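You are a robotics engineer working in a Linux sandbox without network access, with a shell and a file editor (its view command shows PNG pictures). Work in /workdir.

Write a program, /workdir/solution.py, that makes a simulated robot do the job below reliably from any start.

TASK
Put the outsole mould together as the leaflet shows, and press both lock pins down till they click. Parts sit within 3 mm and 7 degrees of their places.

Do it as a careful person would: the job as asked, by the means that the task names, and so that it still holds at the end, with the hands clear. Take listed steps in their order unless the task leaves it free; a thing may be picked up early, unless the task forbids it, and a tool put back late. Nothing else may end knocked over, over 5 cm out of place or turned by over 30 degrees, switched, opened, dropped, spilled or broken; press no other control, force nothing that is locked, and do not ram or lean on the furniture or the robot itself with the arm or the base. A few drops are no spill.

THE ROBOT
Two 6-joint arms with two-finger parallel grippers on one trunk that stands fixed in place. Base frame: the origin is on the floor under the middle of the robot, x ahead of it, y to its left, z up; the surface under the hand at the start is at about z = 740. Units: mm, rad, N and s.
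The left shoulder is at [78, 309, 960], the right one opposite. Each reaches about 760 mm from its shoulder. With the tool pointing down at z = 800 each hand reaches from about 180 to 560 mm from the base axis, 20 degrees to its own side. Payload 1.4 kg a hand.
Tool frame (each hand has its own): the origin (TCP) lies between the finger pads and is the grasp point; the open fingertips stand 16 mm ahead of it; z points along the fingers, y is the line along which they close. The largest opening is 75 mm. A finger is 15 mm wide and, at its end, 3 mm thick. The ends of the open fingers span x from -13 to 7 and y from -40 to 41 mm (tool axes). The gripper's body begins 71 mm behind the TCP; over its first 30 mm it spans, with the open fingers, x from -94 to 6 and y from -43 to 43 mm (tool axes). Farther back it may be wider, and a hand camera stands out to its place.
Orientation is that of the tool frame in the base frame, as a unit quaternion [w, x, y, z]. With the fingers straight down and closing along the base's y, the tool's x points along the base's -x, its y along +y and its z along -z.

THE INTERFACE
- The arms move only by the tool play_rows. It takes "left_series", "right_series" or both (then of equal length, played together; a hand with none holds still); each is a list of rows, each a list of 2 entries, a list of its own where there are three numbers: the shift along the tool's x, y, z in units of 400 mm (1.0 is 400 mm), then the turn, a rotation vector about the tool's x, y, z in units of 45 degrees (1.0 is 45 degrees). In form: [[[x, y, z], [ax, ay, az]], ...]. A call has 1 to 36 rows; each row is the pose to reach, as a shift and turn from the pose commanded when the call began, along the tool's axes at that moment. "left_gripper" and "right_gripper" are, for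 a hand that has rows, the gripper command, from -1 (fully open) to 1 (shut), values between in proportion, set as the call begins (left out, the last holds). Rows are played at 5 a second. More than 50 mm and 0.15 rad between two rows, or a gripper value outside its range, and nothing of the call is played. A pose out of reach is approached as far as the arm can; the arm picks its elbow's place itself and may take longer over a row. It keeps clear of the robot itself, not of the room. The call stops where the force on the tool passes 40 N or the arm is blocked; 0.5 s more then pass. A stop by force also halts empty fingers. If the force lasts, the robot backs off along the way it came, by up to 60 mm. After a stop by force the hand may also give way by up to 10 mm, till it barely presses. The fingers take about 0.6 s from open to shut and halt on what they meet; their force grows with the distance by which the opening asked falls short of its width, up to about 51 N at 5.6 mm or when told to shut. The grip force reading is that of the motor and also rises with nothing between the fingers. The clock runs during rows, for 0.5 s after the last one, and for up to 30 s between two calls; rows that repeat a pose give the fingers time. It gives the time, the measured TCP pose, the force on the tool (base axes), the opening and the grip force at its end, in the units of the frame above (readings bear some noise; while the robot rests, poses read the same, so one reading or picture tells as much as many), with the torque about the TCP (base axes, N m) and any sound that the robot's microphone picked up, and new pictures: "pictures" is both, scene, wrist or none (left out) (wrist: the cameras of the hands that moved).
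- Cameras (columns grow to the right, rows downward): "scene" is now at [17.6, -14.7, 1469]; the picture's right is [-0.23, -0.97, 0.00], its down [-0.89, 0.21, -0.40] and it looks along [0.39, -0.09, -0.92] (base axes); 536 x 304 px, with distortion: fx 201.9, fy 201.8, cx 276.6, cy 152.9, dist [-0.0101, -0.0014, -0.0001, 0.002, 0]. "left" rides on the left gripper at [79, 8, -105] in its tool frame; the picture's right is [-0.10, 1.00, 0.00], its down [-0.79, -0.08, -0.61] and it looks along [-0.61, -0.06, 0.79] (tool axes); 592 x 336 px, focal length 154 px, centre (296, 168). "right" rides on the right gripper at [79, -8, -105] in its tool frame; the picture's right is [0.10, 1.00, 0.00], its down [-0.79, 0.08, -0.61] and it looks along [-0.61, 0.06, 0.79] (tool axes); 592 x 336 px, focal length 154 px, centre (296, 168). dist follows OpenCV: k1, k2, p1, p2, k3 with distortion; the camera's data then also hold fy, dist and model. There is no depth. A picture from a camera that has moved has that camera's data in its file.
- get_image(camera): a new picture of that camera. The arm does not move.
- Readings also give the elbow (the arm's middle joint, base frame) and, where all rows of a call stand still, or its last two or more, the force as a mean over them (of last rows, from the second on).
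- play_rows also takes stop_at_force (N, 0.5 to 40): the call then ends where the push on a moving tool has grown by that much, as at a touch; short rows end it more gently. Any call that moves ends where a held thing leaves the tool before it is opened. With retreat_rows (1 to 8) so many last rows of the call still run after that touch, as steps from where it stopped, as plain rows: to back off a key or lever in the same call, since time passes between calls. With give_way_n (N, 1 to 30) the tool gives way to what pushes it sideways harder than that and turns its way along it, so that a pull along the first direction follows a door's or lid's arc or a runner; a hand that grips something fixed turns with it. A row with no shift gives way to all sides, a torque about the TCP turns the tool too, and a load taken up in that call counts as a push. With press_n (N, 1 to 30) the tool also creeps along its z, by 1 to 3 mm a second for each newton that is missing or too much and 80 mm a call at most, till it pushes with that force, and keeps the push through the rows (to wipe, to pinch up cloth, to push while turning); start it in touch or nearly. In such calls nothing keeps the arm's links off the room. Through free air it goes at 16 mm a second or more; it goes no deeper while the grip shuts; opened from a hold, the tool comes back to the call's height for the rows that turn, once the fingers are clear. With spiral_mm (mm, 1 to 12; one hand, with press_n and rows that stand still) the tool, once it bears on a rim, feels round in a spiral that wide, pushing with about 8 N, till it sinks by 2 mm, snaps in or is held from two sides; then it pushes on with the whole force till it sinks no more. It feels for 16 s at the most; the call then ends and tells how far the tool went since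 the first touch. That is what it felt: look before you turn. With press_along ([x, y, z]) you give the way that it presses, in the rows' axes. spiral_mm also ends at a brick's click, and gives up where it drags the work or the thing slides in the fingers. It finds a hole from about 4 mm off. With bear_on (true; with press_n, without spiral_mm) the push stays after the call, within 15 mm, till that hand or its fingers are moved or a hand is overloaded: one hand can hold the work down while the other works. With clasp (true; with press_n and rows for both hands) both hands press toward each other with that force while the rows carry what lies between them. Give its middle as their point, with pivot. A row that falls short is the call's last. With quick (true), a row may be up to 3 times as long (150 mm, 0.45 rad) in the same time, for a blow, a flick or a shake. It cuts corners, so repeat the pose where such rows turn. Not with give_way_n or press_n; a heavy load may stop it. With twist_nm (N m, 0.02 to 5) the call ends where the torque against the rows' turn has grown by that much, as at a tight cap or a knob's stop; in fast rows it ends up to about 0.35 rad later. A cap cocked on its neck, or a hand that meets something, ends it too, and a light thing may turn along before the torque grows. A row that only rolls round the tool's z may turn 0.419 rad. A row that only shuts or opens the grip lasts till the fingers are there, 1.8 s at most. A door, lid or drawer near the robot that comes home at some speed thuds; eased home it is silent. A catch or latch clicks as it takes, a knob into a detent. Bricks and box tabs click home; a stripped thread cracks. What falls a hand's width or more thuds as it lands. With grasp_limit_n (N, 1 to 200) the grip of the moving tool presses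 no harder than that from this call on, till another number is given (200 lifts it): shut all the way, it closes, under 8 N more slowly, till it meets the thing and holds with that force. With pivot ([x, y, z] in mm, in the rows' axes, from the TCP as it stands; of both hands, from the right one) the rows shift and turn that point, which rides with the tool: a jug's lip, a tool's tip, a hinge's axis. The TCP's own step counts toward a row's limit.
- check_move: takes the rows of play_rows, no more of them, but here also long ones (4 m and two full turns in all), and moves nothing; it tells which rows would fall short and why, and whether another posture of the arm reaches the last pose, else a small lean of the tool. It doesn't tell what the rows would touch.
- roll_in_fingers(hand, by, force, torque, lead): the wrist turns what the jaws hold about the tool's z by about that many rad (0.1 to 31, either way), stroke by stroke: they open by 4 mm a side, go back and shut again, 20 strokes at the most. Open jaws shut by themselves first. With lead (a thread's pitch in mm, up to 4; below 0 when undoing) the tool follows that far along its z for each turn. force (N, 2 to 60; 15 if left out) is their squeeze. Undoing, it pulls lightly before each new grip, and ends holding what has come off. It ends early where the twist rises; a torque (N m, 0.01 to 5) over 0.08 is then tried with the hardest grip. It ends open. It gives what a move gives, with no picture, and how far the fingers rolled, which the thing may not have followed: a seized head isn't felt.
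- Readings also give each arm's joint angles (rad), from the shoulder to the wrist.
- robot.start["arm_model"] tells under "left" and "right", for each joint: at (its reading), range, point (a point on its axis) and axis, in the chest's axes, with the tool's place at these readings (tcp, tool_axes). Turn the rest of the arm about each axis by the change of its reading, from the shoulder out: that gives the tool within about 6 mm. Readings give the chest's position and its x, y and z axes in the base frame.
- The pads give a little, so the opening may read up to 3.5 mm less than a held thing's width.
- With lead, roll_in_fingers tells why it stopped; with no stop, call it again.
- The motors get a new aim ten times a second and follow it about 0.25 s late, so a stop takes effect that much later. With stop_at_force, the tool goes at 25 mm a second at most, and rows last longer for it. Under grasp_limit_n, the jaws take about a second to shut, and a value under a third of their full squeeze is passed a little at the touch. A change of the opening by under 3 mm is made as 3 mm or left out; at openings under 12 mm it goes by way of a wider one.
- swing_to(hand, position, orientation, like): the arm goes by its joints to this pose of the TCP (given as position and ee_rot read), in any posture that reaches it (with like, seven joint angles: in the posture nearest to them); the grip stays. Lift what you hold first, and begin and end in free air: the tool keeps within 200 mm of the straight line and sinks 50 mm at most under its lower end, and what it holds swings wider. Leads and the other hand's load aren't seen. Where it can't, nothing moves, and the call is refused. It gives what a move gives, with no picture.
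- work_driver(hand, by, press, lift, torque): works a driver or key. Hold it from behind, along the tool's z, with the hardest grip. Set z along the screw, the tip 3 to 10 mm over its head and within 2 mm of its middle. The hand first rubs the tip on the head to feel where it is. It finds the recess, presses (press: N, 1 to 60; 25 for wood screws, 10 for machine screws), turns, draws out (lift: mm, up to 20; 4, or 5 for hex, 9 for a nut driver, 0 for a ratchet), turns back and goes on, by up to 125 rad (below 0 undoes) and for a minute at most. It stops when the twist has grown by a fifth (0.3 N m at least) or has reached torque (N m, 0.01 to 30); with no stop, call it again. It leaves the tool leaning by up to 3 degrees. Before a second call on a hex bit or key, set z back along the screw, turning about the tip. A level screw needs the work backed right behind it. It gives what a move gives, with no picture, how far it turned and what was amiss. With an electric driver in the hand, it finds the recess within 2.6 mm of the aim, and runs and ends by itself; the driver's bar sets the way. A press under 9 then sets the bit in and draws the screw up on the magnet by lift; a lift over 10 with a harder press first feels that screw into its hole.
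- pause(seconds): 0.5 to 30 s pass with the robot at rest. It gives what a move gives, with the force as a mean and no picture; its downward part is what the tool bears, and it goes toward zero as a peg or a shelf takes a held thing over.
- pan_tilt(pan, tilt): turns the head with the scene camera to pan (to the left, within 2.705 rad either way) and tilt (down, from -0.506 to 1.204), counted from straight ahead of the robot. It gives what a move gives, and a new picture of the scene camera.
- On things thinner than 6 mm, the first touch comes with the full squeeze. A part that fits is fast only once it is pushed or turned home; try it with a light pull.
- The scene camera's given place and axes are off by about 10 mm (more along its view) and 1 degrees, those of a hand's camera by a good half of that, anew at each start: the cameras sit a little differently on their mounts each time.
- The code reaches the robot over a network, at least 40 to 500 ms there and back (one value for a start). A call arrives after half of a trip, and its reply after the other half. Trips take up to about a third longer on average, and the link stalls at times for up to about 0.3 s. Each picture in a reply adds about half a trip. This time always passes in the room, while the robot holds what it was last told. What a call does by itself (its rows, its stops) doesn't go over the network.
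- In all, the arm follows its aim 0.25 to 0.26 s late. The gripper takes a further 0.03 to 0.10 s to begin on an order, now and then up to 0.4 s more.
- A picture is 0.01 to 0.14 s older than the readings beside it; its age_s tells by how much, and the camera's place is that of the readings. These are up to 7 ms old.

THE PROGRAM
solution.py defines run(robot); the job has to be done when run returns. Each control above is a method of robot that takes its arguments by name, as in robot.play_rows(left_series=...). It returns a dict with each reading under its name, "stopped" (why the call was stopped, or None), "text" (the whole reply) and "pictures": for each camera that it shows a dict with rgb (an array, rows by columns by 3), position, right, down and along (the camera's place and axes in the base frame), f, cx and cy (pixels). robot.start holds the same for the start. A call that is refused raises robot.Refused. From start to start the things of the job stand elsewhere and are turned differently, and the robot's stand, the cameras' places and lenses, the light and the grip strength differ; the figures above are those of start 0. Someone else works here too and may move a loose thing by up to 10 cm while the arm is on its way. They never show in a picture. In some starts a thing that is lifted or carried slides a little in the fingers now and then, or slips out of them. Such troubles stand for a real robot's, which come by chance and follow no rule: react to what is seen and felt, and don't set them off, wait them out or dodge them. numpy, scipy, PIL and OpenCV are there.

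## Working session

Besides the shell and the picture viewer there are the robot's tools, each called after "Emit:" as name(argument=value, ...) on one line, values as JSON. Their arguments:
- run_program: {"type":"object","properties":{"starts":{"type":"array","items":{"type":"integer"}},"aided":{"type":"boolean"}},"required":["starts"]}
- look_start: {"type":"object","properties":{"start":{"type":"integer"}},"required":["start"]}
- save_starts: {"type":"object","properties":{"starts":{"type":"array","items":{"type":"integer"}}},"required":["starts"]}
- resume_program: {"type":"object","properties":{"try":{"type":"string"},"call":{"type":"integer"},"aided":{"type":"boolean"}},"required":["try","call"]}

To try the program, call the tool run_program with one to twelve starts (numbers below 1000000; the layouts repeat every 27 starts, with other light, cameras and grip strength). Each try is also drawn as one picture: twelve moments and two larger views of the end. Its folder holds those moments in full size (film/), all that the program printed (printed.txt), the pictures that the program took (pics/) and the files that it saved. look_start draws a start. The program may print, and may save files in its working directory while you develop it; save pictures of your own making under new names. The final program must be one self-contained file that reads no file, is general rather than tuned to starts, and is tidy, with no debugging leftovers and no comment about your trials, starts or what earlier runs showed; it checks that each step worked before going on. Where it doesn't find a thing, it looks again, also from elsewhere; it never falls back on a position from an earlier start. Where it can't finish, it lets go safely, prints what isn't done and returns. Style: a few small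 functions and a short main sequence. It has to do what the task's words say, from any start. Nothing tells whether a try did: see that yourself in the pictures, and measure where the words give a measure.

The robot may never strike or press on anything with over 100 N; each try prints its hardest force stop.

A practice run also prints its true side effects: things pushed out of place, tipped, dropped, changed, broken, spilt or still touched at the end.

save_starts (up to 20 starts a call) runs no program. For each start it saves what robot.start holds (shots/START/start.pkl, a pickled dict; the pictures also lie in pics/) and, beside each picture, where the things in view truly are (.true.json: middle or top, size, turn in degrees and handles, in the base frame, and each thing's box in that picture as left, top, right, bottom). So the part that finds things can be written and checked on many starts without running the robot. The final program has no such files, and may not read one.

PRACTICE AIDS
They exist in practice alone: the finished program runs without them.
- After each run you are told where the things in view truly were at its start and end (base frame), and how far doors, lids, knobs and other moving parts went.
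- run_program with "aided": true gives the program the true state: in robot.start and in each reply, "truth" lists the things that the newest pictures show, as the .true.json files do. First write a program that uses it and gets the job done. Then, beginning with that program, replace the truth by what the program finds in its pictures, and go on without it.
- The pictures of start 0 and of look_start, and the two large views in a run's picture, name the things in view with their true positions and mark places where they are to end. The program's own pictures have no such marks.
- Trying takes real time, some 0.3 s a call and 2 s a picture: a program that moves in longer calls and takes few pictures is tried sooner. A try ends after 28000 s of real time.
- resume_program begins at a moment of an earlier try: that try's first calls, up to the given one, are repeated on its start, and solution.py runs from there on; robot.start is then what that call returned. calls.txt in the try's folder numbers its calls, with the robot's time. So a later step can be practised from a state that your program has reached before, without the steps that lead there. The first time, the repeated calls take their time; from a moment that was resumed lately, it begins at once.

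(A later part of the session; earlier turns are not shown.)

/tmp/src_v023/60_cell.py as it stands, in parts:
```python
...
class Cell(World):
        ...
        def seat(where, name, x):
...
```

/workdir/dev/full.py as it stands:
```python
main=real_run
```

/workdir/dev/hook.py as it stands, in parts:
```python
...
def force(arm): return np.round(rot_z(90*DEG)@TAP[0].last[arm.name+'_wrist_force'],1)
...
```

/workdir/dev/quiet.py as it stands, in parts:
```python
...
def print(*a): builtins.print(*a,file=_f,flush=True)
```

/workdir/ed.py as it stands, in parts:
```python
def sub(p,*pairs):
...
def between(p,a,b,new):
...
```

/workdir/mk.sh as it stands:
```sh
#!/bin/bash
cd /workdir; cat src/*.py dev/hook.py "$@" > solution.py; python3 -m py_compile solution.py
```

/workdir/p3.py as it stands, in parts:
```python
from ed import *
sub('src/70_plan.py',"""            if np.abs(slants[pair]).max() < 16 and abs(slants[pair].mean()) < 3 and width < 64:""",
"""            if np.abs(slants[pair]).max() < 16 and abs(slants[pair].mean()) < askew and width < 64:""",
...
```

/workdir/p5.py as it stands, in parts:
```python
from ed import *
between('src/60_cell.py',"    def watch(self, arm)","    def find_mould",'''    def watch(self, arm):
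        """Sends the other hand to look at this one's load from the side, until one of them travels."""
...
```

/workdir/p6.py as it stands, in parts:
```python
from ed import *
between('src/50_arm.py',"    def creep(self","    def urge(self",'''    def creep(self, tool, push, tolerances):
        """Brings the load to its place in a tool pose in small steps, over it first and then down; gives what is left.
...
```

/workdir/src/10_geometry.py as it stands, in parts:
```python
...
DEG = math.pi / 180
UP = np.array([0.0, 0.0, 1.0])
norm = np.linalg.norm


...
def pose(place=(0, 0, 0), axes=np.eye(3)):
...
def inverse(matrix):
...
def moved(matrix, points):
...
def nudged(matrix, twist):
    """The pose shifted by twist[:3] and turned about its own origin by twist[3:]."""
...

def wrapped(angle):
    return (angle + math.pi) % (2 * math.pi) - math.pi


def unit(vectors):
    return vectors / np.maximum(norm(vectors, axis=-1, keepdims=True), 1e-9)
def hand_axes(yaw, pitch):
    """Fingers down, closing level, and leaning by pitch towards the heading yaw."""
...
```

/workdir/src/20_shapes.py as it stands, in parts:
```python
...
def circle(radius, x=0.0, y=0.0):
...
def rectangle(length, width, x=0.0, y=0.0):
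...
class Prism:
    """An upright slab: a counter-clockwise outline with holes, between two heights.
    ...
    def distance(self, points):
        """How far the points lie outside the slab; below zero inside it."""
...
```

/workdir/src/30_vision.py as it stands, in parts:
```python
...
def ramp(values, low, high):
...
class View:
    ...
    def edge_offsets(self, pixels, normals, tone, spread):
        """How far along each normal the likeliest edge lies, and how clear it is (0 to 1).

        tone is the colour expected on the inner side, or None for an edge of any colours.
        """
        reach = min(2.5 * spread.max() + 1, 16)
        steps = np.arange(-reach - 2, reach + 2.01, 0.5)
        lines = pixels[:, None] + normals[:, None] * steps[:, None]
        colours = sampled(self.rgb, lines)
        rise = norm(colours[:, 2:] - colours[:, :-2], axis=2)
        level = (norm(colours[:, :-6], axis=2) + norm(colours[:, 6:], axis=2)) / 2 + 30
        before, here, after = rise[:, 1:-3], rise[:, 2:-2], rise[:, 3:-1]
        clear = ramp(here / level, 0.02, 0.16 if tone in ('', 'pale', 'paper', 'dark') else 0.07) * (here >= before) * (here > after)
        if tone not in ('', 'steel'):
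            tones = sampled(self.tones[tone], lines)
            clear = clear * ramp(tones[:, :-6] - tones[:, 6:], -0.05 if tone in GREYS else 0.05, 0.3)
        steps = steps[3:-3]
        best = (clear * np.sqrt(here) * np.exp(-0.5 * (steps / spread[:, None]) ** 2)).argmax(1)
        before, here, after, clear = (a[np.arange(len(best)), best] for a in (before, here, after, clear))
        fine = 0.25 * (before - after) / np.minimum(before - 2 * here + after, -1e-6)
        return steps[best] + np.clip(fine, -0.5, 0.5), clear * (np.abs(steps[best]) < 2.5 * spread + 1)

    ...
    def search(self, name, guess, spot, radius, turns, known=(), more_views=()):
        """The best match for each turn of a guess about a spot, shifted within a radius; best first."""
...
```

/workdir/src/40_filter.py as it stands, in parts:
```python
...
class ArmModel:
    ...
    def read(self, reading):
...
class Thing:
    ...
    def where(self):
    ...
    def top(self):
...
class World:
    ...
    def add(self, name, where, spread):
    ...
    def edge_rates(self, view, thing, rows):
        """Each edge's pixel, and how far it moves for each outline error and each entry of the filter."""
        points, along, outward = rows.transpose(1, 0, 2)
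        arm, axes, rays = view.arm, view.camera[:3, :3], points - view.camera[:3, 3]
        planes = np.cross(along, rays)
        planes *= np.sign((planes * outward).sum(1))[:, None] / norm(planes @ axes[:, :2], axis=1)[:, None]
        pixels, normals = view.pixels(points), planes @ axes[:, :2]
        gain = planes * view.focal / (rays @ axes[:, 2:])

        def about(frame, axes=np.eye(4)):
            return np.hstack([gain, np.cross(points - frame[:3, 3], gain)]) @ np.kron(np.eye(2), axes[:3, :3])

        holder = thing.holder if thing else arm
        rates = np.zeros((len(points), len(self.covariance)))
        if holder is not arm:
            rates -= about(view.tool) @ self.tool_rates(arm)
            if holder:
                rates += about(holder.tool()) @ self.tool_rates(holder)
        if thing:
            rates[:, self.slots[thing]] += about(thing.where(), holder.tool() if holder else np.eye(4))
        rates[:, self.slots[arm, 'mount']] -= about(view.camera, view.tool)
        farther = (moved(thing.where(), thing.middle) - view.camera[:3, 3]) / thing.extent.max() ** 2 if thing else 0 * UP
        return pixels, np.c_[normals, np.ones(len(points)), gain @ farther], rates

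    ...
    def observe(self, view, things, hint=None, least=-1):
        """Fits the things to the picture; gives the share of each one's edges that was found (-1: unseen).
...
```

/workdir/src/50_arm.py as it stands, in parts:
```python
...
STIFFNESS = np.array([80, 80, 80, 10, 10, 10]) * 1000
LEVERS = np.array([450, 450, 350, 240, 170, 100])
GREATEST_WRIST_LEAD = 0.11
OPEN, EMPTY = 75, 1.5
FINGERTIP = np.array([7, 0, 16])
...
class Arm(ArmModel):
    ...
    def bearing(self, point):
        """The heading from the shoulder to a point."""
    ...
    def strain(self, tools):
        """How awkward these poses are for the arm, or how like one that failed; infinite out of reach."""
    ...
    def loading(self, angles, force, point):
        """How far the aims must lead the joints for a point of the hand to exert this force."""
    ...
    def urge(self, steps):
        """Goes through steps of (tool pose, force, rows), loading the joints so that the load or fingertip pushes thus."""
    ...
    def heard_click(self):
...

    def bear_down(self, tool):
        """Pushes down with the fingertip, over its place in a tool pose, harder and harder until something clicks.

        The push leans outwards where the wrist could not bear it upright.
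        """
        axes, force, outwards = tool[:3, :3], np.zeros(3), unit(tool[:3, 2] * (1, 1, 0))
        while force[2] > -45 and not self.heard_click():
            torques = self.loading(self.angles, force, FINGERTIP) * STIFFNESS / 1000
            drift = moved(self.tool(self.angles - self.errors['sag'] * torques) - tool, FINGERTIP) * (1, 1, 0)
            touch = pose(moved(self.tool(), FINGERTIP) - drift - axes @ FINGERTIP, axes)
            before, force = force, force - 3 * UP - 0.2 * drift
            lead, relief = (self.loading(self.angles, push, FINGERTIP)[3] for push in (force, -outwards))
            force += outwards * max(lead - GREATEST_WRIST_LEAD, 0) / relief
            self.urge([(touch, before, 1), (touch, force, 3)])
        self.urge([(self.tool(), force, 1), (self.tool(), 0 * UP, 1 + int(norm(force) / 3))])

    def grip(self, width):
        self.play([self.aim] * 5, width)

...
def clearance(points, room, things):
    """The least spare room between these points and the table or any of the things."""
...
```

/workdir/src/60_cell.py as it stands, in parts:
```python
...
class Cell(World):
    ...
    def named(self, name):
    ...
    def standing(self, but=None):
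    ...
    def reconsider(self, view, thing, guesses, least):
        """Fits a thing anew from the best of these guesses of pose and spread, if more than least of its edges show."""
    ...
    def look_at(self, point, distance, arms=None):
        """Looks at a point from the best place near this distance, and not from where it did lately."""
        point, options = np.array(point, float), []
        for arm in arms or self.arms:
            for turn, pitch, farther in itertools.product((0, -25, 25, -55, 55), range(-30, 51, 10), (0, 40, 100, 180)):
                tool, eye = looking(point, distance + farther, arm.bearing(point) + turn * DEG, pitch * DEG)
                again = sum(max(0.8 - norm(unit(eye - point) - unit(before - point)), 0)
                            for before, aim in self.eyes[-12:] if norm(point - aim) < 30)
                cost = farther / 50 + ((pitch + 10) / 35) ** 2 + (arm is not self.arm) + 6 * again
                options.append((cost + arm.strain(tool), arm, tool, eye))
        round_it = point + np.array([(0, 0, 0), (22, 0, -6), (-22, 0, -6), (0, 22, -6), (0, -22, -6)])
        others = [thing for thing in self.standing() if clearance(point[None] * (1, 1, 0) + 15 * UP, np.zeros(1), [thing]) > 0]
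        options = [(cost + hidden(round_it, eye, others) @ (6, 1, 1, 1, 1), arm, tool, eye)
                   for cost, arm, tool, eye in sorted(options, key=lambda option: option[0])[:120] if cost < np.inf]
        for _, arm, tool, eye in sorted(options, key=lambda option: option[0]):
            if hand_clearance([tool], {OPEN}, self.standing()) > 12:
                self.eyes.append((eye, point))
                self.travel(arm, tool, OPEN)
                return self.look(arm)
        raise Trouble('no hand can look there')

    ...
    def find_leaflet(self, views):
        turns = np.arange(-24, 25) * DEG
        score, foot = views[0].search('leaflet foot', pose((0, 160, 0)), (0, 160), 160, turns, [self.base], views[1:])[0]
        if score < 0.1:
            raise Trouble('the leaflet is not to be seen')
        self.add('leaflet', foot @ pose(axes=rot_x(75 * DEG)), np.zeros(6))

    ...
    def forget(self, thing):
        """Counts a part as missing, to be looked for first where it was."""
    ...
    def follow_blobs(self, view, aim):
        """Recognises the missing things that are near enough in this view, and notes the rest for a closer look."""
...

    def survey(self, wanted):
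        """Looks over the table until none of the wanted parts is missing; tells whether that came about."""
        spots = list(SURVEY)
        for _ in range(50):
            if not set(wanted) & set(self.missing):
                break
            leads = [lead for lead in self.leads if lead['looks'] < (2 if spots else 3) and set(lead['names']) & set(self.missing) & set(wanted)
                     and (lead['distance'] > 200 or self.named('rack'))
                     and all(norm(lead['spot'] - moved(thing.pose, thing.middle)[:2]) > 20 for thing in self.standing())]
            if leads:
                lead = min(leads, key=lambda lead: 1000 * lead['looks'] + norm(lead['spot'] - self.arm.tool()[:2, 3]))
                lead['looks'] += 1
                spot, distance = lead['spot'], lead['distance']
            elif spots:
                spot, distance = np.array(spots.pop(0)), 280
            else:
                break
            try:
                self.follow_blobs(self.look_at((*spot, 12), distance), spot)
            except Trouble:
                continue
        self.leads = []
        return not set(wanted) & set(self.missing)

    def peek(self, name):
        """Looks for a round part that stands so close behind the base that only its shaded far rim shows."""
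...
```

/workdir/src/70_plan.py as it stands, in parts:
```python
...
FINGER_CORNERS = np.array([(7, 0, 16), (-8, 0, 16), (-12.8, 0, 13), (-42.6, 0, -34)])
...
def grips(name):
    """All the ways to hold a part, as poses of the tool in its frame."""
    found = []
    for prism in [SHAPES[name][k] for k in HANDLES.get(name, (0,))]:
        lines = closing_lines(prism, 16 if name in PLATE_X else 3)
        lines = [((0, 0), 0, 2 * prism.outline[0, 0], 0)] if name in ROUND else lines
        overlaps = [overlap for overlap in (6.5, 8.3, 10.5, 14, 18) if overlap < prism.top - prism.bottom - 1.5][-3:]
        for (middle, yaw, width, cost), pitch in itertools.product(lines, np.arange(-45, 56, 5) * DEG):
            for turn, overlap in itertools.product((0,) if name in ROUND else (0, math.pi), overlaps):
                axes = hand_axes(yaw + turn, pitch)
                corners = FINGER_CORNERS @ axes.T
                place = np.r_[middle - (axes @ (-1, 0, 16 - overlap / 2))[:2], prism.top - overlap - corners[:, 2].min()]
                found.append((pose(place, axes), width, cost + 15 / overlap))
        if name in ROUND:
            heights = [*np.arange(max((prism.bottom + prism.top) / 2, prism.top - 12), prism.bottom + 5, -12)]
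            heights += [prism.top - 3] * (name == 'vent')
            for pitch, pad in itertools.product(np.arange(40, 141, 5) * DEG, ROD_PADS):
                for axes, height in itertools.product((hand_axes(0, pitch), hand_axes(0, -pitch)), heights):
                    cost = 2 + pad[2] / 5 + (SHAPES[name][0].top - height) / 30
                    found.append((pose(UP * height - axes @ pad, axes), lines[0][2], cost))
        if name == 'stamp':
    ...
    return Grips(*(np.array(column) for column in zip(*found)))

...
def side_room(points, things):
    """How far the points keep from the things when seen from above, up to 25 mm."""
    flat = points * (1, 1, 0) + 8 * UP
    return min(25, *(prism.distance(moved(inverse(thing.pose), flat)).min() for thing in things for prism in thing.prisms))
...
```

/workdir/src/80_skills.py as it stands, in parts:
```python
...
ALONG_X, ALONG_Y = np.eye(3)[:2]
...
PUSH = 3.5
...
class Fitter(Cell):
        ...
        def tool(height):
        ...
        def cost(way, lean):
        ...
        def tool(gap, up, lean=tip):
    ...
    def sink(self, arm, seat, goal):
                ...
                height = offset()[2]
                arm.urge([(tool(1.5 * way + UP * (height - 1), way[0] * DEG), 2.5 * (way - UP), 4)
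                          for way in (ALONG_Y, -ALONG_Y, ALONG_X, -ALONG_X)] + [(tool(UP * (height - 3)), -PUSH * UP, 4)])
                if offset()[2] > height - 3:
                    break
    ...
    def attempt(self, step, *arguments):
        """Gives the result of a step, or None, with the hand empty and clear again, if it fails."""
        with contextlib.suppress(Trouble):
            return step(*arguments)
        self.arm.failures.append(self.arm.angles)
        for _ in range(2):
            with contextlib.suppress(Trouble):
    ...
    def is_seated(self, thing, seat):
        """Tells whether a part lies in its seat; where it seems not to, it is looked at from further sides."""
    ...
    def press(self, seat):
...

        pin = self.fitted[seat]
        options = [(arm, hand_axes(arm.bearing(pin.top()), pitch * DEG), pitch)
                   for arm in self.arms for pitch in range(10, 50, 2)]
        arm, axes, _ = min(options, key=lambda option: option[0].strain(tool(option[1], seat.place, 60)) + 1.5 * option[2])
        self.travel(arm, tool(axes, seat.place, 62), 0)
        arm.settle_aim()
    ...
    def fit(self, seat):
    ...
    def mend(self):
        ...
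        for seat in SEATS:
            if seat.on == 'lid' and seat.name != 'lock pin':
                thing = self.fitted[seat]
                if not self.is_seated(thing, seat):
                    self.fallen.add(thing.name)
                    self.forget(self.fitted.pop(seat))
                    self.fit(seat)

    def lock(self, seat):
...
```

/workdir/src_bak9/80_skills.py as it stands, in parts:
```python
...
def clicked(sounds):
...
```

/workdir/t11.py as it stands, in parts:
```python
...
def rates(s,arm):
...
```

```bash
cd /workdir && cat ed.py && cat > e.py <<'E'
from ed import *
sub('src/50_arm.py',"GREATEST_WRIST_LEAD = 0.11\n","")
s=open('src/50_arm.py').read()
a=s.index("    def bear_down(self, tool):"); b=s.index("    def grip(self, width):")
s=s[:a]+'''    def bear_down(self, tool):
        """Rests the fingertip on its place in a tool pose, and pushes down harder and harder until something clicks.

        Each push eases off again, as a call that ends under a heavy load counts as blocked.
        """
        axes, resting = tool[:3, :3], np.zeros(3)
        for push in (3, 6, 9, 15, 20, 24, 24, 28, 32, 36):
            torques = self.loading(self.angles, resting, FINGERTIP) * STIFFNESS / 1000
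            drift = moved(self.tool(self.angles - self.errors['sag'] * torques) - tool, FINGERTIP) * LEVEL
            touch = pose(moved(self.tool(), FINGERTIP) - drift - axes @ FINGERTIP, axes)
            before, aside = resting, resting * LEVEL - 0.2 * drift
            pushing, resting = aside - push * UP, aside - min(push, 9) * UP
            self.urge([(touch, before, 1), (touch, pushing, 4), (touch, pushing, 3), (touch, resting, 4)])
            if self.heard_click():
                break
        self.urge([(self.tool(), resting, 1), (self.tool(), 0 * UP, 4)])

'''+s[b:]
open('src/50_arm.py','w').write(s)
sub('src/10_geometry.py',"UP = np.array([0.0, 0.0, 1.0])\n","UP = np.array([0.0, 0.0, 1.0])\nLEVEL = 1 - UP\n")
sub('src/60_cell.py',"point[None] * (1, 1, 0)","point[None] * LEVEL")
sub('src/70_plan.py',"points * (1, 1, 0)","points * LEVEL")
E
python3 e.py && python3 res.py 084_start30 "('press',1)" "c.lock(LOCKS[1]); c.park(c.arm)"; awk 'length>120 {print FILENAME":"FNR": "length}' src/*.py | wc -l; python3 -m pyflakes --version; python3 -m pycodestyle --version; python3 -m flake8 --version
```

```text
def sub(p,*pairs):
    p='/workdir/'+p; s=open(p).read()
    for a,b in zip(pairs[::2],pairs[1::2]):
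        assert a in s,(p,a); s=s.replace(a,b)
    open(p,'w').write(s)
def between(p,a,b,new):
    p='/workdir/'+p; s=open(p).read(); i=s.index(a); j=s.index(b,i) if b else len(s); open(p,'w').write(s[:i]+new+s[j:])
resume 084_start30 at call 1067
21
python3.13: No module named pyflakes
python3.13: No module named pycodestyle
python3.13: No module named flake8
```

Emit:
resume_program(try="084_start30", call=1067, aided=true)

```text
start 30: the program ran to its end; ended at 2106 s after 19 calls; force stops 0; side effects: none; picture: runs/088_start30/film.png
truly, at the start (base frame, mm): heel tread plate middle [488.0, -467.0, 752.0], turned 100.0 degrees; arch tread plate middle [397.0, -370.0, 747.0], turned -170.0 degrees; ball tread plate middle [498.0, -324.0, 747.0], turned 2.0 degrees; toe tread plate middle [617.0, -387.0, 747.0], turned 166.0 degrees; size stamp middle [517.0, -251.0, 750.0], turned 77.0 degrees; heel filler middle [574.0, -310.0, 745.0], turned -144.0 degrees; mould frame middle [484.0, -87.0, 751.0], turned -92.0 degrees; mould lid middle [540.0, 111.0, 755.0], turned 2.0 degrees; guide pin middle [667.0, 235.0, 782.0], turned -90.0 degrees; air vent middle [453.0, 235.0, 776.0], turned -90.0 degrees; guide pin middle [627.0, 235.0, 782.0], turned -90.0 degrees; air vent middle [419.0, 235.0, 776.0], turned -90.0 degrees; pouring bush middle [493.0, 235.0, 779.0], turned -90.0 degrees; lock pin middle [393.0, 29.0, 750.0], turned 109.0 degrees; lock pin middle [696.0, 323.0, 750.0], turned -152.0 degrees; yellow sandal middle [477.0, 495.0, 760.0], turned -5.0 degrees
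truly, at the end (base frame, mm): mould frame middle [596.0, -90.0, 779.0], turned -90.0 degrees; mould lid middle [596.0, -90.0, 805.0], turned -90.0 degrees; guide pin middle [597.0, 4.0, 780.0], turned -124.0 degrees; air vent middle [597.0, -148.0, 800.0], turned -135.0 degrees; guide pin middle [597.0, -184.0, 780.0], turned -124.0 degrees; air vent middle [597.0, -24.0, 800.0], turned -149.0 degrees; pouring bush middle [597.0, -54.0, 803.0], turned -119.0 degrees; lock pin middle [597.0, -209.0, 786.0], turned -176.0 degrees; lock pin middle [597.0, 29.0, 786.0], turned -142.0 degrees; yellow sandal middle [477.0, 495.0, 760.0], turned -5.0 degrees; shoe box right lid wing middle [431.0, 673.0, 741.0], turned to 0.0 degrees (shut 90.0, open 0.0); shoe box lid flap middle [552.0, 580.0, 741.0], turned to 0.0 degrees (shut 90.0, open 0.0); buckle pack middle [627.0, 495.0, 751.0], turned -82.0 degrees; shoe box lid middle [552.0, 676.0, 741.0], turned to 0.0 degrees (shut 90.0, open 0.0)
truly, parts that move: shoe box right lid wing turns from 90 (shut) to 0 (open) degrees: 0 at the start, 0 to 0 on the way, 0 at the end; shoe box lid flap turns from 90 (shut) to 0 (open) degrees: 0 at the start, 0 to 0 on the way, 0 at the end; shoe box right back ear turns from 90 (shut) to 0 (open) degrees: 0 at the start, 0 to 0 on the way, 0 at the end; shoe box lid turns from 90 (shut) to 0 (open) degrees: 0 at the start, 0 to 0 on the way, 0 at the end
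```

```bash
cd /workdir && grep -v "glide\|look" runs/088_start30/out.txt | sed 's/G(-94[^ ]* //; s/lag \[[^F]*//' | cut -c1-220; awk 'length>120 {print FILENAME":"FNR": "$0}' src/*.py
```

```text
[0] == press lock pin [-119. 0. 35.] yaw 0.0 up [0. 0.] true err [-0.3 -0. 2. ] yaw -52 tilt 1
[7]  urge F [0. 0.9 2.1] T [-121. -4.3 115.3] V(-65,1,60)t0y-149 L(-119,0,34)t1 
[8]  urge F [-0.6 -1.3 2.6] T [-122.7 -7.5 111.9] V(-65,1,60)t0y-149 L(-119,0,34)t1 
[9]  urge F [0.7 0.3 5.8] T [-122.8 -7.7 110.2] V(-65,1,60)t0y-149 L(-118,1,34)t2 
[10]  urge F [-0.7 -0.9 8.3] T [-122.7 -7.4 109.7] V(-65,1,60)t0y-149 L(-118,1,34)t3 
[11]  urge F [-1.4 -4.3 9.9] T [-121.1 -4.9 109.1] V(-65,1,60)t0y-150 L(-118,3,33)t6 
[12]  urge F [-2.1 -5.6 7.7] T [-122.5 -6.5 109.2] V(-65,1,60)t0y-150 L(-118,2,33)t4 
[13]  urge F [-2. -4.7 8.5] T [-122.4 -7.6 108.6] V(-65,1,60)t0y-149 L(-118,1,33)t3 
[14]  urge F [-3.3 -6.3 8.6] T [-122. -4.9 108.2] V(-65,1,60)t0y-150 L(-118,2,32)t5 
[15] SOUND heard: snap
[15]  urge F [1.6 3.8 4.5] T [-124.7 -11.1 92.5] V(-66,0,60)t0y-149 L(-119,0,17)t3 
[16]  urge F [0.9 1.8 3.6] T [-123.8 -9. 93.9] V(-66,0,60)t0y-149 L(-119,0,16)t1 
[18] == pressed True lock pin [-119. 0. 16.] yaw 0.0 up [0. 0.] true err [-0.3 -0. 1. ] yaw -52 tilt 1 V(-66,0,60)t0y-149 L(-119,0,16)t1 
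src/20_shapes.py:160:     'robot': [Prism(rectangle(100, 960, x=142), 0, 868, None)] + [Prism(circle(72, 60, y), 0, 1050, None) for y in (-300, 300)],
src/30_vision.py:125:         clear = ramp(here / level, 0.02, 0.16 if tone in ('', 'pale', 'paper', 'dark') else 0.07) * (here >= before) * (here > after)
src/40_filter.py:215:         farther = (moved(thing.where(), thing.middle) - view.camera[:3, 3]) / thing.extent.max() ** 2 if thing else 0 * UP
src/50_arm.py:168:         """Goes through steps of (tool pose, force, rows), loading the joints so that the load or fingertip pushes thus."""
src/60_cell.py:137:         others = [thing for thing in self.standing() if clearance(point[None] * LEVEL + 15 * UP, np.zeros(1), [thing]) > 0]
src/60_cell.py:186:         score, foot = views[0].search('leaflet foot', pose((0, 160, 0)), (0, 160), 160, turns, [self.base], views[1:])[0]
src/60_cell.py:210:                         fits.append((min(0.25 + score / 2, 0.65) + self.observe(view, [thing], least=2)[0][0], name, where))
src/60_cell.py:277:             leads = [lead for lead in self.leads if lead['looks'] < (2 if spots else 3) and set(lead['names']) & set(self.missing) & set(wanted)
src/60_cell.py:279:                      and all(norm(lead['spot'] - moved(thing.pose, thing.middle)[:2]) > 20 for thing in self.standing())]
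src/70_plan.py:45:                 place = np.r_[middle - (axes @ (-1, 0, 16 - overlap / 2))[:2], prism.top - overlap - corners[:, 2].min()]
src/70_plan.py:155:     return min(25, *(prism.distance(moved(inverse(thing.pose), flat)).min() for thing in things for prism in thing.prisms))
src/70_plan.py:195:             for arm, turn, pitch, rise, roll in itertools.product(cell.arms, range(-20, 21, 10), range(0, 66, 5), (0, 12), (-90, 90)):
src/80_skills.py:132:             guesses = [(nudged(thing.pose, far * slide), 4 * slip) for far in (0, -5, 5, 10)] + [(thing.pose, 12 * slip)]
src/80_skills.py:138:         """The directions along a line in which the held part may be drawn into a seat, best first, each with its lean."""
src/80_skills.py:146:             found.append(min(((cost(way, full * share) + 12 * (1 - share), way, full * share) for share in (1, 0.7, 0.4)),
src/80_skills.py:192:         arm.urge([(tool(back, 2), -apart, 2 + 2 * abs(seat.apart)), (tool(back, -1), down, 3), (tool(3, -2), down + drag, 12)])
src/80_skills.py:193:         arm.urge([(arm.tool(), down + drag, 1), (tool(0, -3, 0), down + 0.5 * drag, 5), (tool(0, -5, 0), -PUSH * UP, 3)])
src/80_skills.py:213:                           for way in (ALONG_Y, -ALONG_Y, ALONG_X, -ALONG_X)] + [(tool(UP * (height - 3)), -PUSH * UP, 4)])
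src/80_skills.py:236:         for attempt, aside in enumerate((0, 0, 0, 0) if seat.name in ('heel', 'ball') else (0, 0, 0, 1.5, -1.5, -1.5, 1.5)):
src/80_skills.py:397:         """Presses a lock pin with the shut fingertips, held as upright as the reach allows; tells whether it clicked."""
src/80_skills.py:404:         arm, axes, _ = min(options, key=lambda option: option[0].strain(tool(option[1], seat.place, 60)) + 1.5 * option[2])
```

```bash
cd /workdir && cp -r src src_bak11 && cat > e.py <<'E'
from ed import *
between('src/50_arm.py',"        axes, resting = tool[:3, :3], np.zeros(3)\n","        self.urge([(self.tool(), resting, 1)",'''        def drift(force):
            bending = self.errors['sag'] * self.loading(self.angles, force, FINGERTIP) * STIFFNESS / 1000
            return moved(self.tool(self.angles - bending) - tool, FINGERTIP) * LEVEL

        def step(force, rows):
            return pose(moved(self.tool(), FINGERTIP) - drift(force) - axes @ FINGERTIP, axes), force, rows

        axes, resting = tool[:3, :3], np.zeros(3)
        for push in (3, 6, 9, 15, 20, 24, 24, 28, 32, 36):
            before, aside = resting, resting * LEVEL - 0.2 * drift(resting)
            pushing, resting = aside - push * UP, aside - min(push, 9) * UP
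            self.urge([step(before, 1), step(pushing, 4), step(pushing, 3), step(resting, 4)])
            if self.heard_click():
                break
''')
sub('src/50_arm.py','"""Goes through steps of (tool pose, force, rows), loading the joints so that the load or fingertip pushes thus."""',
 '"""Goes through steps of (tool pose, force, rows), so that the load or fingertip pushes with each force."""')
sub('src/20_shapes.py',"""    'robot': [Prism(rectangle(100, 960, x=142), 0, 868, None)] + [Prism(circle(72, 60, y), 0, 1050, None) for y in (-300, 300)],
""","""    'robot': [Prism(rectangle(100, 960, x=142), 0, 868, None),
              *(Prism(circle(72, 60, y), 0, 1050, None) for y in (-300, 300))],
""")
sub('src/30_vision.py',"""        clear = ramp(here / level, 0.02, 0.16 if tone in ('', 'pale', 'paper', 'dark') else 0.07) * (here >= before) * (here > after)
""","""        strong = 0.16 if tone in ('', 'pale', 'paper', 'dark') else 0.07
        clear = ramp(here / level, 0.02, strong) * (here >= before) * (here > after)
""","tone is the colour expected on the inner side, or None for an edge of any colours.","tone is the colour expected on the inner side, or empty for an edge of any colours.")
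sub('src/40_filter.py',"""        farther = (moved(thing.where(), thing.middle) - view.camera[:3, 3]) / thing.extent.max() ** 2 if thing else 0 * UP
""","""        farther = np.zeros(3)
        if thing:
            rates[:, self.slots[thing]] += about(thing.where(), holder.tool() if holder else np.eye(4))
            farther = (moved(thing.where(), thing.middle) - view.camera[:3, 3]) / thing.extent.max() ** 2
""","""        if thing:
            rates[:, self.slots[thing]] += about(thing.where(), holder.tool() if holder else np.eye(4))
        rates[:, self.slots[arm, 'mount']]""","""        rates[:, self.slots[arm, 'mount']]""")
sub('src/60_cell.py',"""        others = [thing for thing in self.standing() if clearance(point[None] * LEVEL + 15 * UP, np.zeros(1), [thing]) > 0]
""","""        foot = point[None] * LEVEL + 15 * UP
        others = [thing for thing in self.standing() if clearance(foot, np.zeros(1), [thing]) > 0]
""","""        turns = np.arange(-24, 25) * DEG
        score, foot = views[0].search('leaflet foot', pose((0, 160, 0)), (0, 160), 160, turns, [self.base], views[1:])[0]
""","""        behind, turns = (0, 160, 0), np.arange(-24, 25) * DEG
        score, foot = views[0].search('leaflet foot', pose(behind), behind, 160, turns, [self.base], views[1:])[0]
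""","""                        fits.append((min(0.25 + score / 2, 0.65) + self.observe(view, [thing], least=2)[0][0], name, where))
""","""                        share = self.observe(view, [thing], least=2)[0][0]
                        fits.append((min(0.25 + score / 2, 0.65) + share, name, where))
""",'''    def survey(self, wanted):
        """Looks over the table until none of the wanted parts is missing; tells whether that came about."""
''','''    def is_promising(self, lead, wanted):
        """Tells whether a lead may be a wanted part; small parts wait until the rack has been found."""
        unexplained = all(norm(lead['spot'] - moved(thing.pose, thing.middle)[:2]) > 20 for thing in self.standing())
        is_due = lead['distance'] > 200 or self.named('rack')
        return unexplained and is_due and set(lead['names']) & set(self.missing) & set(wanted)

    def survey(self, wanted):
        """Looks over the table until none of the wanted parts is missing."""
''',"""            leads = [lead for lead in self.leads if lead['looks'] < (2 if spots else 3) and set(lead['names']) & set(self.missing) & set(wanted)
                     and (lead['distance'] > 200 or self.named('rack'))
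                     and all(norm(lead['spot'] - moved(thing.pose, thing.middle)[:2]) > 20 for thing in self.standing())]
""","""            leads = [lead for lead in self.leads
                     if lead['looks'] < (2 if spots else 3) and self.is_promising(lead, wanted)]
""","""            try:
                self.follow_blobs(self.look_at((*spot, 12), distance), spot)
            except Trouble:
                continue
        self.leads = []
        return not set(wanted) & set(self.missing)
""","""            with contextlib.suppress(Trouble):
                self.follow_blobs(self.look_at((*spot, 12), distance), spot)
        self.leads = []
""")
sub('src/70_plan.py',"""                corners = FINGER_CORNERS @ axes.T
                place = np.r_[middle - (axes @ (-1, 0, 16 - overlap / 2))[:2], prism.top - overlap - corners[:, 2].min()]
""","""                lowest = (FINGER_CORNERS @ axes[2]).min()
                place = np.r_[middle - (axes @ (-1, 0, 16 - overlap / 2))[:2], prism.top - overlap - lowest]
""","""    return min(25, *(prism.distance(moved(inverse(thing.pose), flat)).min() for thing in things for prism in thing.prisms))
""","""    return min(25, *(prism.distance(moved(inverse(thing.pose), flat)).min()
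                     for thing in things for prism in thing.prisms))
""","""            for arm, turn, pitch, rise, roll in itertools.product(cell.arms, range(-20, 21, 10), range(0, 66, 5), (0, 12), (-90, 90)):
""","""            postures = itertools.product(cell.arms, range(-20, 21, 10), range(0, 66, 5), (0, 12), (-90, 90))
            for arm, turn, pitch, rise, roll in postures:
""")
sub('src/80_skills.py',"""            guesses = [(nudged(thing.pose, far * slide), 4 * slip) for far in (0, -5, 5, 10)] + [(thing.pose, 12 * slip)]
            self.reconsider(view, thing, guesses, 0.42 + 0.72 * view.shares[thing])
""","""            guesses = [(nudged(thing.pose, far * slide), 4 * slip) for far in (0, -5, 5, 10)]
            self.reconsider(view, thing, guesses + [(thing.pose, 12 * slip)], 0.42 + 0.72 * view.shares[thing])
""",'"""The directions along a line in which the held part may be drawn into a seat, best first, each with its lean."""',
'"""The ways along a line in which the held part may be drawn into a seat, best first, each with its lean."""',
"""            found.append(min(((cost(way, full * share) + 12 * (1 - share), way, full * share) for share in (1, 0.7, 0.4)),
                             key=lambda option: option[0]))
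""","""            options = [(cost(way, full * share) + 12 * (1 - share), way, full * share) for share in (1, 0.7, 0.4)]
            found.append(min(options, key=lambda option: option[0]))
""","""        arm.urge([(tool(back, 2), -apart, 2 + 2 * abs(seat.apart)), (tool(back, -1), down, 3), (tool(3, -2), down + drag, 12)])
        arm.urge([(arm.tool(), down + drag, 1), (tool(0, -3, 0), down + 0.5 * drag, 5), (tool(0, -5, 0), -PUSH * UP, 3)])
""","""        arm.urge([(tool(back, 2), -apart, 2 + 2 * abs(seat.apart)), (tool(back, -1), down, 3),
                  (tool(3, -2), down + drag, 12)])
        arm.urge([(arm.tool(), down + drag, 1), (tool(0, -3, 0), down + 0.5 * drag, 5),
                  (tool(0, -5, 0), -PUSH * UP, 3)])
""","""                arm.urge([(tool(1.5 * way + UP * (height - 1), way[0] * DEG), 2.5 * (way - UP), 4)
                          for way in (ALONG_Y, -ALONG_Y, ALONG_X, -ALONG_X)] + [(tool(UP * (height - 3)), -PUSH * UP, 4)])
""","""                rocking = [(tool(1.5 * way + UP * (height - 1), way[0] * DEG), 2.5 * (way - UP), 4)
                           for way in (ALONG_Y, -ALONG_Y, ALONG_X, -ALONG_X)]
                arm.urge(rocking + [(tool(UP * (height - 3)), -PUSH * UP, 4)])
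""","""        for attempt, aside in enumerate((0, 0, 0, 0) if seat.name in ('heel', 'ball') else (0, 0, 0, 1.5, -1.5, -1.5, 1.5)):
""","""        asides = (0, 0, 0, 0) if seat.name in ('heel', 'ball') else (0, 0, 0, 1.5, -1.5, -1.5, 1.5)
        for attempt, aside in enumerate(asides):
""",'"""Presses a lock pin with the shut fingertips, held as upright as the reach allows; tells whether it clicked."""',
'"""Presses a lock pin with the shut fingers, as upright as the reach allows; tells whether it clicked."""',
"""        pin = self.fitted[seat]
        options = [(arm, hand_axes(arm.bearing(pin.top()), pitch * DEG), pitch)
                   for arm in self.arms for pitch in range(10, 50, 2)]
        arm, axes, _ = min(options, key=lambda option: option[0].strain(tool(option[1], seat.place, 60)) + 1.5 * option[2])
""","""        pin, options = self.fitted[seat], []
        for arm, pitch in itertools.product(self.arms, range(10, 50, 2)):
            axes = hand_axes(arm.bearing(pin.top()), pitch * DEG)
            options.append((arm.strain(tool(axes, seat.place, 60)) + 1.5 * pitch, arm, axes))
        _, arm, axes = min(options, key=lambda option: option[0])
""","""            if seat.on == 'lid' and seat.name != 'lock pin':
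                thing = self.fitted[seat]
                if not self.is_seated(thing, seat):
                    self.fallen.add(thing.name)
                    self.forget(self.fitted.pop(seat))
                    self.fit(seat)
""","""            if seat.on == 'lid' and seat.name != 'lock pin' and not self.is_seated(self.fitted[seat], seat):
                self.fallen.add(seat.name)
                self.forget(self.fitted.pop(seat))
                self.fit(seat)
""")
E
python3 e.py && awk 'length>120 {print FILENAME":"FNR": "$0}' src/*.py; cat src/*.py > /tmp/final.py; python3 - <<'E'
import ast,re,collections
s=open('/tmp/final.py').read(); t=ast.parse(s)
names=collections.Counter(re.findall(r'[A-Za-z_]\w*',s))
defs=set()
for n in ast.walk(t):
    if isinstance(n,(ast.FunctionDef,ast.ClassDef)): defs.add(n.name)
    if isinstance(n,ast.Name) and isinstance(n.ctx,ast.Store): defs.add(n.id)
    if isinstance(n,ast.Attribute) and isinstance(n.ctx,ast.Store): defs.add(n.attr)
print('once:',[d for d in defs if names[d]<2])
for f in ast.walk(t):
    if isinstance(f,ast.FunctionDef):
        loads={n.id for n in ast.walk(f) if isinstance(n,ast.Name) and isinstance(n.ctx,ast.Load)}
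        st={n.id for n in ast.walk(f) if isinstance(n,ast.Name) and isinstance(n.ctx,ast.Store)}|{a.arg for a in f.args.args}
        u=st-loads-{'_','self'}
        if u: print(f.name,u)
        if f.end_lineno-f.lineno>32: print('long',f.name,f.end_lineno-f.lineno)
E
grep -n "survey(" src/*.py; sed -n '/def edge_rates/,/def measure/p' src/40_filter.py; cat dry.py | head -30
```

```text
once: ['run', 'wrapped']
long observe 37
src/60_cell.py:198:        self.survey(self.missing)
src/60_cell.py:279:    def survey(self, wanted):
src/80_skills.py:453:            self.survey(wanted)
    def edge_rates(self, view, thing, rows):
        """Each edge's pixel, and how far it moves for each outline error and each entry of the filter."""
        points, along, outward = rows.transpose(1, 0, 2)
        arm, axes, rays = view.arm, view.camera[:3, :3], points - view.camera[:3, 3]
        planes = np.cross(along, rays)
        planes *= np.sign((planes * outward).sum(1))[:, None] / norm(planes @ axes[:, :2], axis=1)[:, None]
        pixels, normals = view.pixels(points), planes @ axes[:, :2]
        gain = planes * view.focal / (rays @ axes[:, 2:])

        def about(frame, axes=np.eye(4)):
            return np.hstack([gain, np.cross(points - frame[:3, 3], gain)]) @ np.kron(np.eye(2), axes[:3, :3])

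        holder = thing.holder if thing else arm
        rates = np.zeros((len(points), len(self.covariance)))
        if holder is not arm:
            rates -= about(view.tool) @ self.tool_rates(arm)
            if holder:
                rates += about(holder.tool()) @ self.tool_rates(holder)
        rates[:, self.slots[arm, 'mount']] -= about(view.camera, view.tool)
        farther = np.zeros(3)
        if thing:
            rates[:, self.slots[thing]] += about(thing.where(), holder.tool() if holder else np.eye(4))
            farther = (moved(thing.where(), thing.middle) - view.camera[:3, 3]) / thing.extent.max() ** 2
        return pixels, np.c_[normals, np.ones(len(points)), gain @ farther], rates

    def measure(self, view, thing, covariance, narrowing):
from core import *
import json,types
NAMES={'heel tread plate':'heel','arch tread plate':'arch','ball tread plate':'ball','toe tread plate':'toe','size stamp':'stamp','heel filler':'filler','mould frame':'frame','mould lid':'lid','guide pin':'guide pin','air vent':'vent','pouring bush':'bush','lock pin':'lock pin'}
class Fake:
    Refused=KeyError
    def __init__(s,st): s.start=st
def play(s,aims,width=None,**k):
    s.aim=np.array(aims[-1]); s.angles=np.array(getattr(s,'_goal',s.aim)); s.__dict__.pop('_goal',None)
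    if width is not None: s.width=width or W[0]
    return {'text':'click','stopped':None}
def follow(s,path,width=None):
    c=C[0]; tools=[s.root()@chain(a+s.bias(s.angles))[0] for a in path]
    h=hand_clearance(tools,{s.width},c.standing())
    if h<-1.5: NOTES.append(f'hit{h:.0f}')
    Q[0]=min(Q[0],min(a[2] for a in path)); s._goal=path[-1]; play(s,path,width)
def urge(s,steps):
    s._goal=s.nearest(steps[-1][0]); Q[0]=min(Q[0],s._goal[2]); return play(s,[s._goal])
Arm.play,Arm.follow,Arm.urge=play,follow,urge; Arm.settle_aim=lambda s:None
Cell.picture=lambda s,arm:types.SimpleNamespace(arm=arm)
def creep(s,tool,push,tol): s.angles=s.aim=s.nearest(tool); Q[0]=min(Q[0],s.angles[2]); return np.zeros(3)
Arm.creep=creep
_watch=Cell.watch
def watch(s,arm):
    _watch(s,arm)
    if not s.watchers: NOTES.append('NOWATCH')
Cell.watch=watch
_thread=Fitter.thread
def thread(s,arm,seat,stance): _thread(s,arm,seat,stance); arm.angles=arm.aim=arm.nearest(s.goal_of(seat,stance)@inverse(arm.load.pose))
Fitter.thread=thread
Cell.look=lambda s,arm,view=None:types.SimpleNamespace(shares=collections.defaultdict(lambda:1),camera=arm.tool()@arm.mount())
```

```bash
cd /workdir && cat > e.py <<'E'
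from ed import *
sub('src/10_geometry.py','''def wrapped(angle):
    return (angle + math.pi) % (2 * math.pi) - math.pi


''','')
E
python3 e.py; cat core.py; sed -n 30,70p dry.py; python3 res.py 084_start30 "('press',1)" "c.lock(LOCKS[1]); c.mend(); c.park(c.arm)"
```

```text
import glob,pickle,sys,time
for f in sorted(glob.glob('/workdir/src/*.py')): exec(compile(open(f).read(),f,'exec'))
from mont import mont
np.set_printoptions(precision=2,suppress=True,linewidth=190)
def drawview(world,view,things,scale=2,gain=1.3,meas=False):
    im=cv2.resize(np.clip(view.rgb[...,::-1]*gain,0,255).astype(np.uint8),None,fx=scale,fy=scale,interpolation=cv2.INTER_CUBIC)
    for t in things:
        rows,tones=world.visible_edges(view,t) if t else world.finger_edges(view)
        if not len(rows): continue
        px=view.pixels(rows[:,0]); r,n,o,c,s=world.measure(view,t,world.covariance,0)
        for (x,y),oo,cc in zip(px,o,c):
            cv2.circle(im,(int(((x+.5)*scale-.5)*16),int(((y+.5)*scale-.5)*16)),12,(0,255,0) if cc>.3 and abs(oo)<1 else (0,0,255),-1,cv2.LINE_AA,4)
    return im
def robot2world(B): return pose((0,0,-740),rot_z(90*DEG))@pose((-B[0],-B[1]-12,0))
Cell.look=lambda s,arm,view=None:types.SimpleNamespace(shares=collections.defaultdict(lambda:1),camera=arm.tool()@arm.mount())
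World.doubt=lambda s,key,*a,**k:s.slots.setdefault(key,0)
def hand_over(s,thing,arm):
    tool,where=(arm or thing.holder).tool(),thing.where(); (arm or thing.holder).load=thing if arm else None
    thing.holder,thing.pose=arm,inverse(tool)@where if arm else where
World.hand_over=hand_over
W=[0];C=[None];NOTES=[];Q=[0]
def pitch(T): return round(math.atan2(-T[2,0],-T[2,2])/DEG)
_plan=Fitter.plan
def plan(s,thing,seat):
    t0=time.time(); h=_plan(s,thing,seat)
    if not h: NOTES.append(f'DRAG from {np.int32(thing.pose[:2,3])}'); return h
    end=h.seat; W[0]=h.width-1
    NOTES.append(f"{h.arm.name[0]}{pitch(h.start@h.grip)}/{pitch(h.goal@h.grip)}c{h.cost:.0f}"+('' if end is seat else '>'+('twin' if end else str(np.int32(h.goal[:2,3]))))+(f'({time.time()-t0:.0f}s)' if time.time()-t0>5 else '')+(f' o{h.opening:.0f}w{h.width:.0f}t{(h.start@h.grip)[2,1]:.1f}' if thing.name=='lock pin' else '')); return h
Fitter.plan=plan
_put=Fitter.put_down
def put(s,arm,where): _put(s,arm,where); arm.load.pose=inverse(arm.tool())@where
Fitter.put_down=put
_sink=Fitter.sink
def sink(s,arm,seat,goal): r=_sink(s,arm,seat,goal); arm.angles=arm.aim=arm.nearest(goal@inverse(arm.load.pose)); return r
Fitter.sink=sink
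_ways=Fitter.ways_in
def ways(s,*a): r=_ways(s,*a); NOTES.append('L'+'/'.join(f'{abs(l)/DEG:.0f}' for w,l in r)) if len(r)<2 or abs(r[0][1])<min(12*DEG,1.75/abs(a[1].half))-.01 else 0; return r
Fitter.ways_in=ways
Cell.reconsider=lambda *a:None
Fitter.locate=lambda s,seat:min(s.loose([seat.name]),key=lambda t:norm(t.pose[:2,3]-s.place_of(seat)[:2,3]))
_seated=Fitter.is_seated
Fitter.is_seated=lambda s,t,seat:_seated(s,t,seat) or True
def build(n):
    st=pickle.load(open(f'shots/{n}/start.pkl','rb')); T={}
    for f in glob.glob(f'shots/{n}/pics/*.true.json'):
        for x in json.load(open(f))['things']: T[x['name'],tuple(x.get('centre',()))]=x
    T=list(T.values()); bush=[x for x in T if x['name']=='pouring bush']; 
    b=bush[0]['centre'] if bush else (lambda v:(v[0]+74,v[1]))(min(x['centre'] for x in T if x['name']=='air vent'))
    B=np.array([b[0]+104,b[1]-324.7,740]); c=Fitter(Fake(st)); C[0]=c; R=rot_z(90*DEG)
    for a in c.arms: a.errors['stand'][:2]=(R@-B)[:2]-(0,-520)
    rack=pose((-324.7,-49,0),R); c.add('rack',rack,0)
    for name,xs in RACK_SEATS.items():
        for x in xs: c.add(name,rack@pose((x,0,RACK_TOP-(20 if name=='guide pin' else 7))),0)
    for x in T:
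        if x['name']=='mould leaflet': p=R@(x['centre']-B); c.add('leaflet',pose((p[0],p[1],0),rot_z((x.get('yaw',-90)+90)*DEG))@pose((0,-96,0),rot_x(75*DEG)),0)
resume 084_start30 at call 1067
```

Emit:
resume_program(try="084_start30", call=1067, aided=true)

```text
start 30: the program ran to its end; ended at 2133 s after 28 calls; force stops 0; side effects: none; picture: runs/089_start30/film.png
truly, at the start (base frame, mm): heel tread plate middle [488.0, -467.0, 752.0], turned 100.0 degrees; arch tread plate middle [397.0, -370.0, 747.0], turned -170.0 degrees; ball tread plate middle [498.0, -324.0, 747.0], turned 2.0 degrees; toe tread plate middle [617.0, -387.0, 747.0], turned 166.0 degrees; size stamp middle [517.0, -251.0, 750.0], turned 77.0 degrees; heel filler middle [574.0, -310.0, 745.0], turned -144.0 degrees; mould frame middle [484.0, -87.0, 751.0], turned -92.0 degrees; mould lid middle [540.0, 111.0, 755.0], turned 2.0 degrees; guide pin middle [667.0, 235.0, 782.0], turned -90.0 degrees; air vent middle [453.0, 235.0, 776.0], turned -90.0 degrees; guide pin middle [627.0, 235.0, 782.0], turned -90.0 degrees; air vent middle [419.0, 235.0, 776.0], turned -90.0 degrees; pouring bush middle [493.0, 235.0, 779.0], turned -90.0 degrees; lock pin middle [393.0, 29.0, 750.0], turned 109.0 degrees; lock pin middle [696.0, 323.0, 750.0], turned -152.0 degrees; yellow sandal middle [477.0, 495.0, 760.0], turned -5.0 degrees
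truly, at the end (base frame, mm): mould frame middle [596.0, -90.0, 779.0], turned -90.0 degrees; mould lid middle [597.0, -90.0, 805.0], turned -90.0 degrees; guide pin middle [597.0, 4.0, 780.0], turned -124.0 degrees; air vent middle [597.0, -148.0, 800.0], turned -135.0 degrees; guide pin middle [597.0, -184.0, 780.0], turned -124.0 degrees; air vent middle [597.0, -24.0, 800.0], turned -149.0 degrees; pouring bush middle [597.0, -54.0, 803.0], turned -119.0 degrees; lock pin middle [597.0, -209.0, 786.0], turned -176.0 degrees; lock pin middle [597.0, 29.0, 786.0], turned -142.0 degrees; yellow sandal middle [477.0, 495.0, 760.0], turned -5.0 degrees; shoe box right lid wing middle [431.0, 673.0, 741.0], turned to 0.0 degrees (shut 90.0, open 0.0); shoe box lid flap middle [552.0, 580.0, 741.0], turned to 0.0 degrees (shut 90.0, open 0.0); buckle pack middle [627.0, 495.0, 751.0], turned -82.0 degrees; shoe box lid middle [552.0, 676.0, 741.0], turned to 0.0 degrees (shut 90.0, open 0.0)
truly, parts that move: shoe box right lid wing turns from 90 (shut) to 0 (open) degrees: 0 at the start, 0 to 0 on the way, 0 at the end; shoe box lid flap turns from 90 (shut) to 0 (open) degrees: 0 at the start, 0 to 0 on the way, 0 at the end; shoe box right back ear turns from 90 (shut) to 0 (open) degrees: 0 at the start, 0 to 0 on the way, 0 at the end; shoe box lid turns from 90 (shut) to 0 (open) degrees: 0 at the start, 0 to 0 on the way, 0 at the end
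```

```bash
cd /workdir && grep -v "glide\|look" runs/089_start30/out.txt | sed 's/G(-94[^ ]* //; s/lag \[[^F]*//' | cut -c1-220
```

```text
[0] == press lock pin [-119. 0. 35.] yaw 0.0 up [0. 0.] true err [-0.3 -0. 2. ] yaw -52 tilt 1
[9]  urge F [1.1 0.4 1.1] T [-121.9 -4.7 111.9] V(-65,1,60)t0y-149 L(-119,0,34)t1 
[10]  urge F [-0.1 1.4 2.8] T [-122.3 -5.5 111. ] V(-65,1,60)t0y-149 L(-119,0,34)t1 
[11]  urge F [2.7 4.4 6.5] T [-121.9 -6.4 110.3] V(-65,1,60)t0y-149 L(-119,0,34)t1 
[12]  urge F [2.1 4.4 8.2] T [-121.9 -6.8 110.2] V(-65,1,60)t0y-149 L(-119,0,34)t1 
[13]  urge F [-3.6 -5.9 7.9] T [-122.2 -7.3 108.6] V(-65,1,60)t0y-149 L(-119,0,34)t1 
[14]  urge F [-0.7 -3.9 9.7] T [-122.2 -5.4 108.9] V(-65,0,60)t0y-149 L(-118,1,33)t2 
[15]  urge F [-4.1 -6.7 8.6] T [-122. -7. 108.] V(-65,0,60)t0y-149 L(-119,0,33)t1 
[16]  urge F [-4.1 -6.9 7.5] T [-123.2 -8.3 98.5] V(-66,0,60)t0y-149 L(-119,0,22)t2 
[17] SOUND heard: snap
[17]  urge F [-3.4 -7.9 7.3] T [-123.1 -7.9 91.1] V(-66,0,60)t0y-149 L(-119,0,16)t1 
[18]  urge F [3.8 6.7 4.1] T [-121.4 -6.1 94.2] V(-66,0,60)t0y-149 L(-119,0,16)t0 
[20] == pressed True lock pin [-119. 0. 16.] yaw 0.0 up [0. 0.] true err [-0.3 -0. 1. ] yaw -52 tilt 0 V(-66,0,60)t0y-149 L(-119,0,16)t0 
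[20] ===== mend
[22] == seated True bush [-36.6 -0.7 51.2] yaw -0.3 up [1.4 1.7] true err [-0.6 -0.3 1.2] yaw -29 tilt 0
[25] == seated True vent [57.8 -0.1 51. ] yaw 0.5 up [0.2 -0.4] true err [-0.4 -0.2 1. ] yaw -45 tilt 0
[27] == seated True vent [-65.8 -1.1 51.4] yaw 0.5 up [0. -0.2] true err [-0.1 -1.1 1.4] yaw -59 tilt 0
```

```bash
cd /workdir && sed -i 's/(3, 6, 9, 15, 20, 24, 24, 28, 32, 36)/(3, 6, 9, 15, 20, 24, 28, 32, 36, 40)/' src/50_arm.py && tail -12 dry.py | cut -c1-200 && timeout 500 python3 dry.py 3 2>&1 | tail -20 | cut -c1-300; ./mk.sh dev/full.py; rm -rf src_bak12; cp -r src src_bak12; df -h /workdir | tail -1
```

```text
            c.fitted[seat]=c.add(seat.name,c.place_of(seat),0); continue
        try:
            if only!='all' and seat.name not in only: raise Trouble('')
            for k in range(5):
                c.bring(seat)
                if seat in c.fitted: break
            else: raise Trouble('loop')
        except Trouble as e:
            if str(e): NOTES.append(f'**{e}**')
            t=c.arm.load or c.locate(seat); t.holder=c.arm.load=None; t.pose=c.place_of(seat); c.fitted[seat]=t; c.arm.angles=c.arm.aim=c.arm.rest
        if NOTES: line.append(f"{seat.name[:3]} {' '.join(NOTES)}"+(f' q{Q[0]:.1f}' if Q[0]<-.75 else ''))
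    print(n,np.int32(B[:2]),' | '.join(line),flush=True)
/dev/vda        252G   24G   58G  29% /
```

```bash
cd /workdir && python3 - <<'E'
import glob,numpy as np
def load(d):
    g={}
    for f in sorted(glob.glob(d+'/*.py')): exec(compile(open(f).read(),f,'exec'),g)
    return g
a,b=load('src_bak11'),load('src')
for n in ['stamp','heel','arch','filler','frame','lid','vent','bush','lock pin','guide pin']:
    print(n,all(np.allclose(x,y) for x,y in zip(a['grips'](n),b['grips'](n))),end=' ')
E
diff -r src_bak11 src | grep -c '^[<>]'; tail -3 solution.py
```

```text
stamp True heel True arch True filler True frame True lid True vent True bush True lock pin True guide pin True 118
        dbg(traceback.format_exc()[-700:]); builtins.print(traceback.format_exc()[-150:])
    finally: pickle.dump((dict(robot.start), LOG), open('log.pkl', 'wb')); pickle.dump(SNAP,open('snap.pkl','wb')); pickle.dump(KIN,open('kin.pkl','wb')); pickle.dump(CHECK,open('check.pkl','wb'))
main=real_run
```

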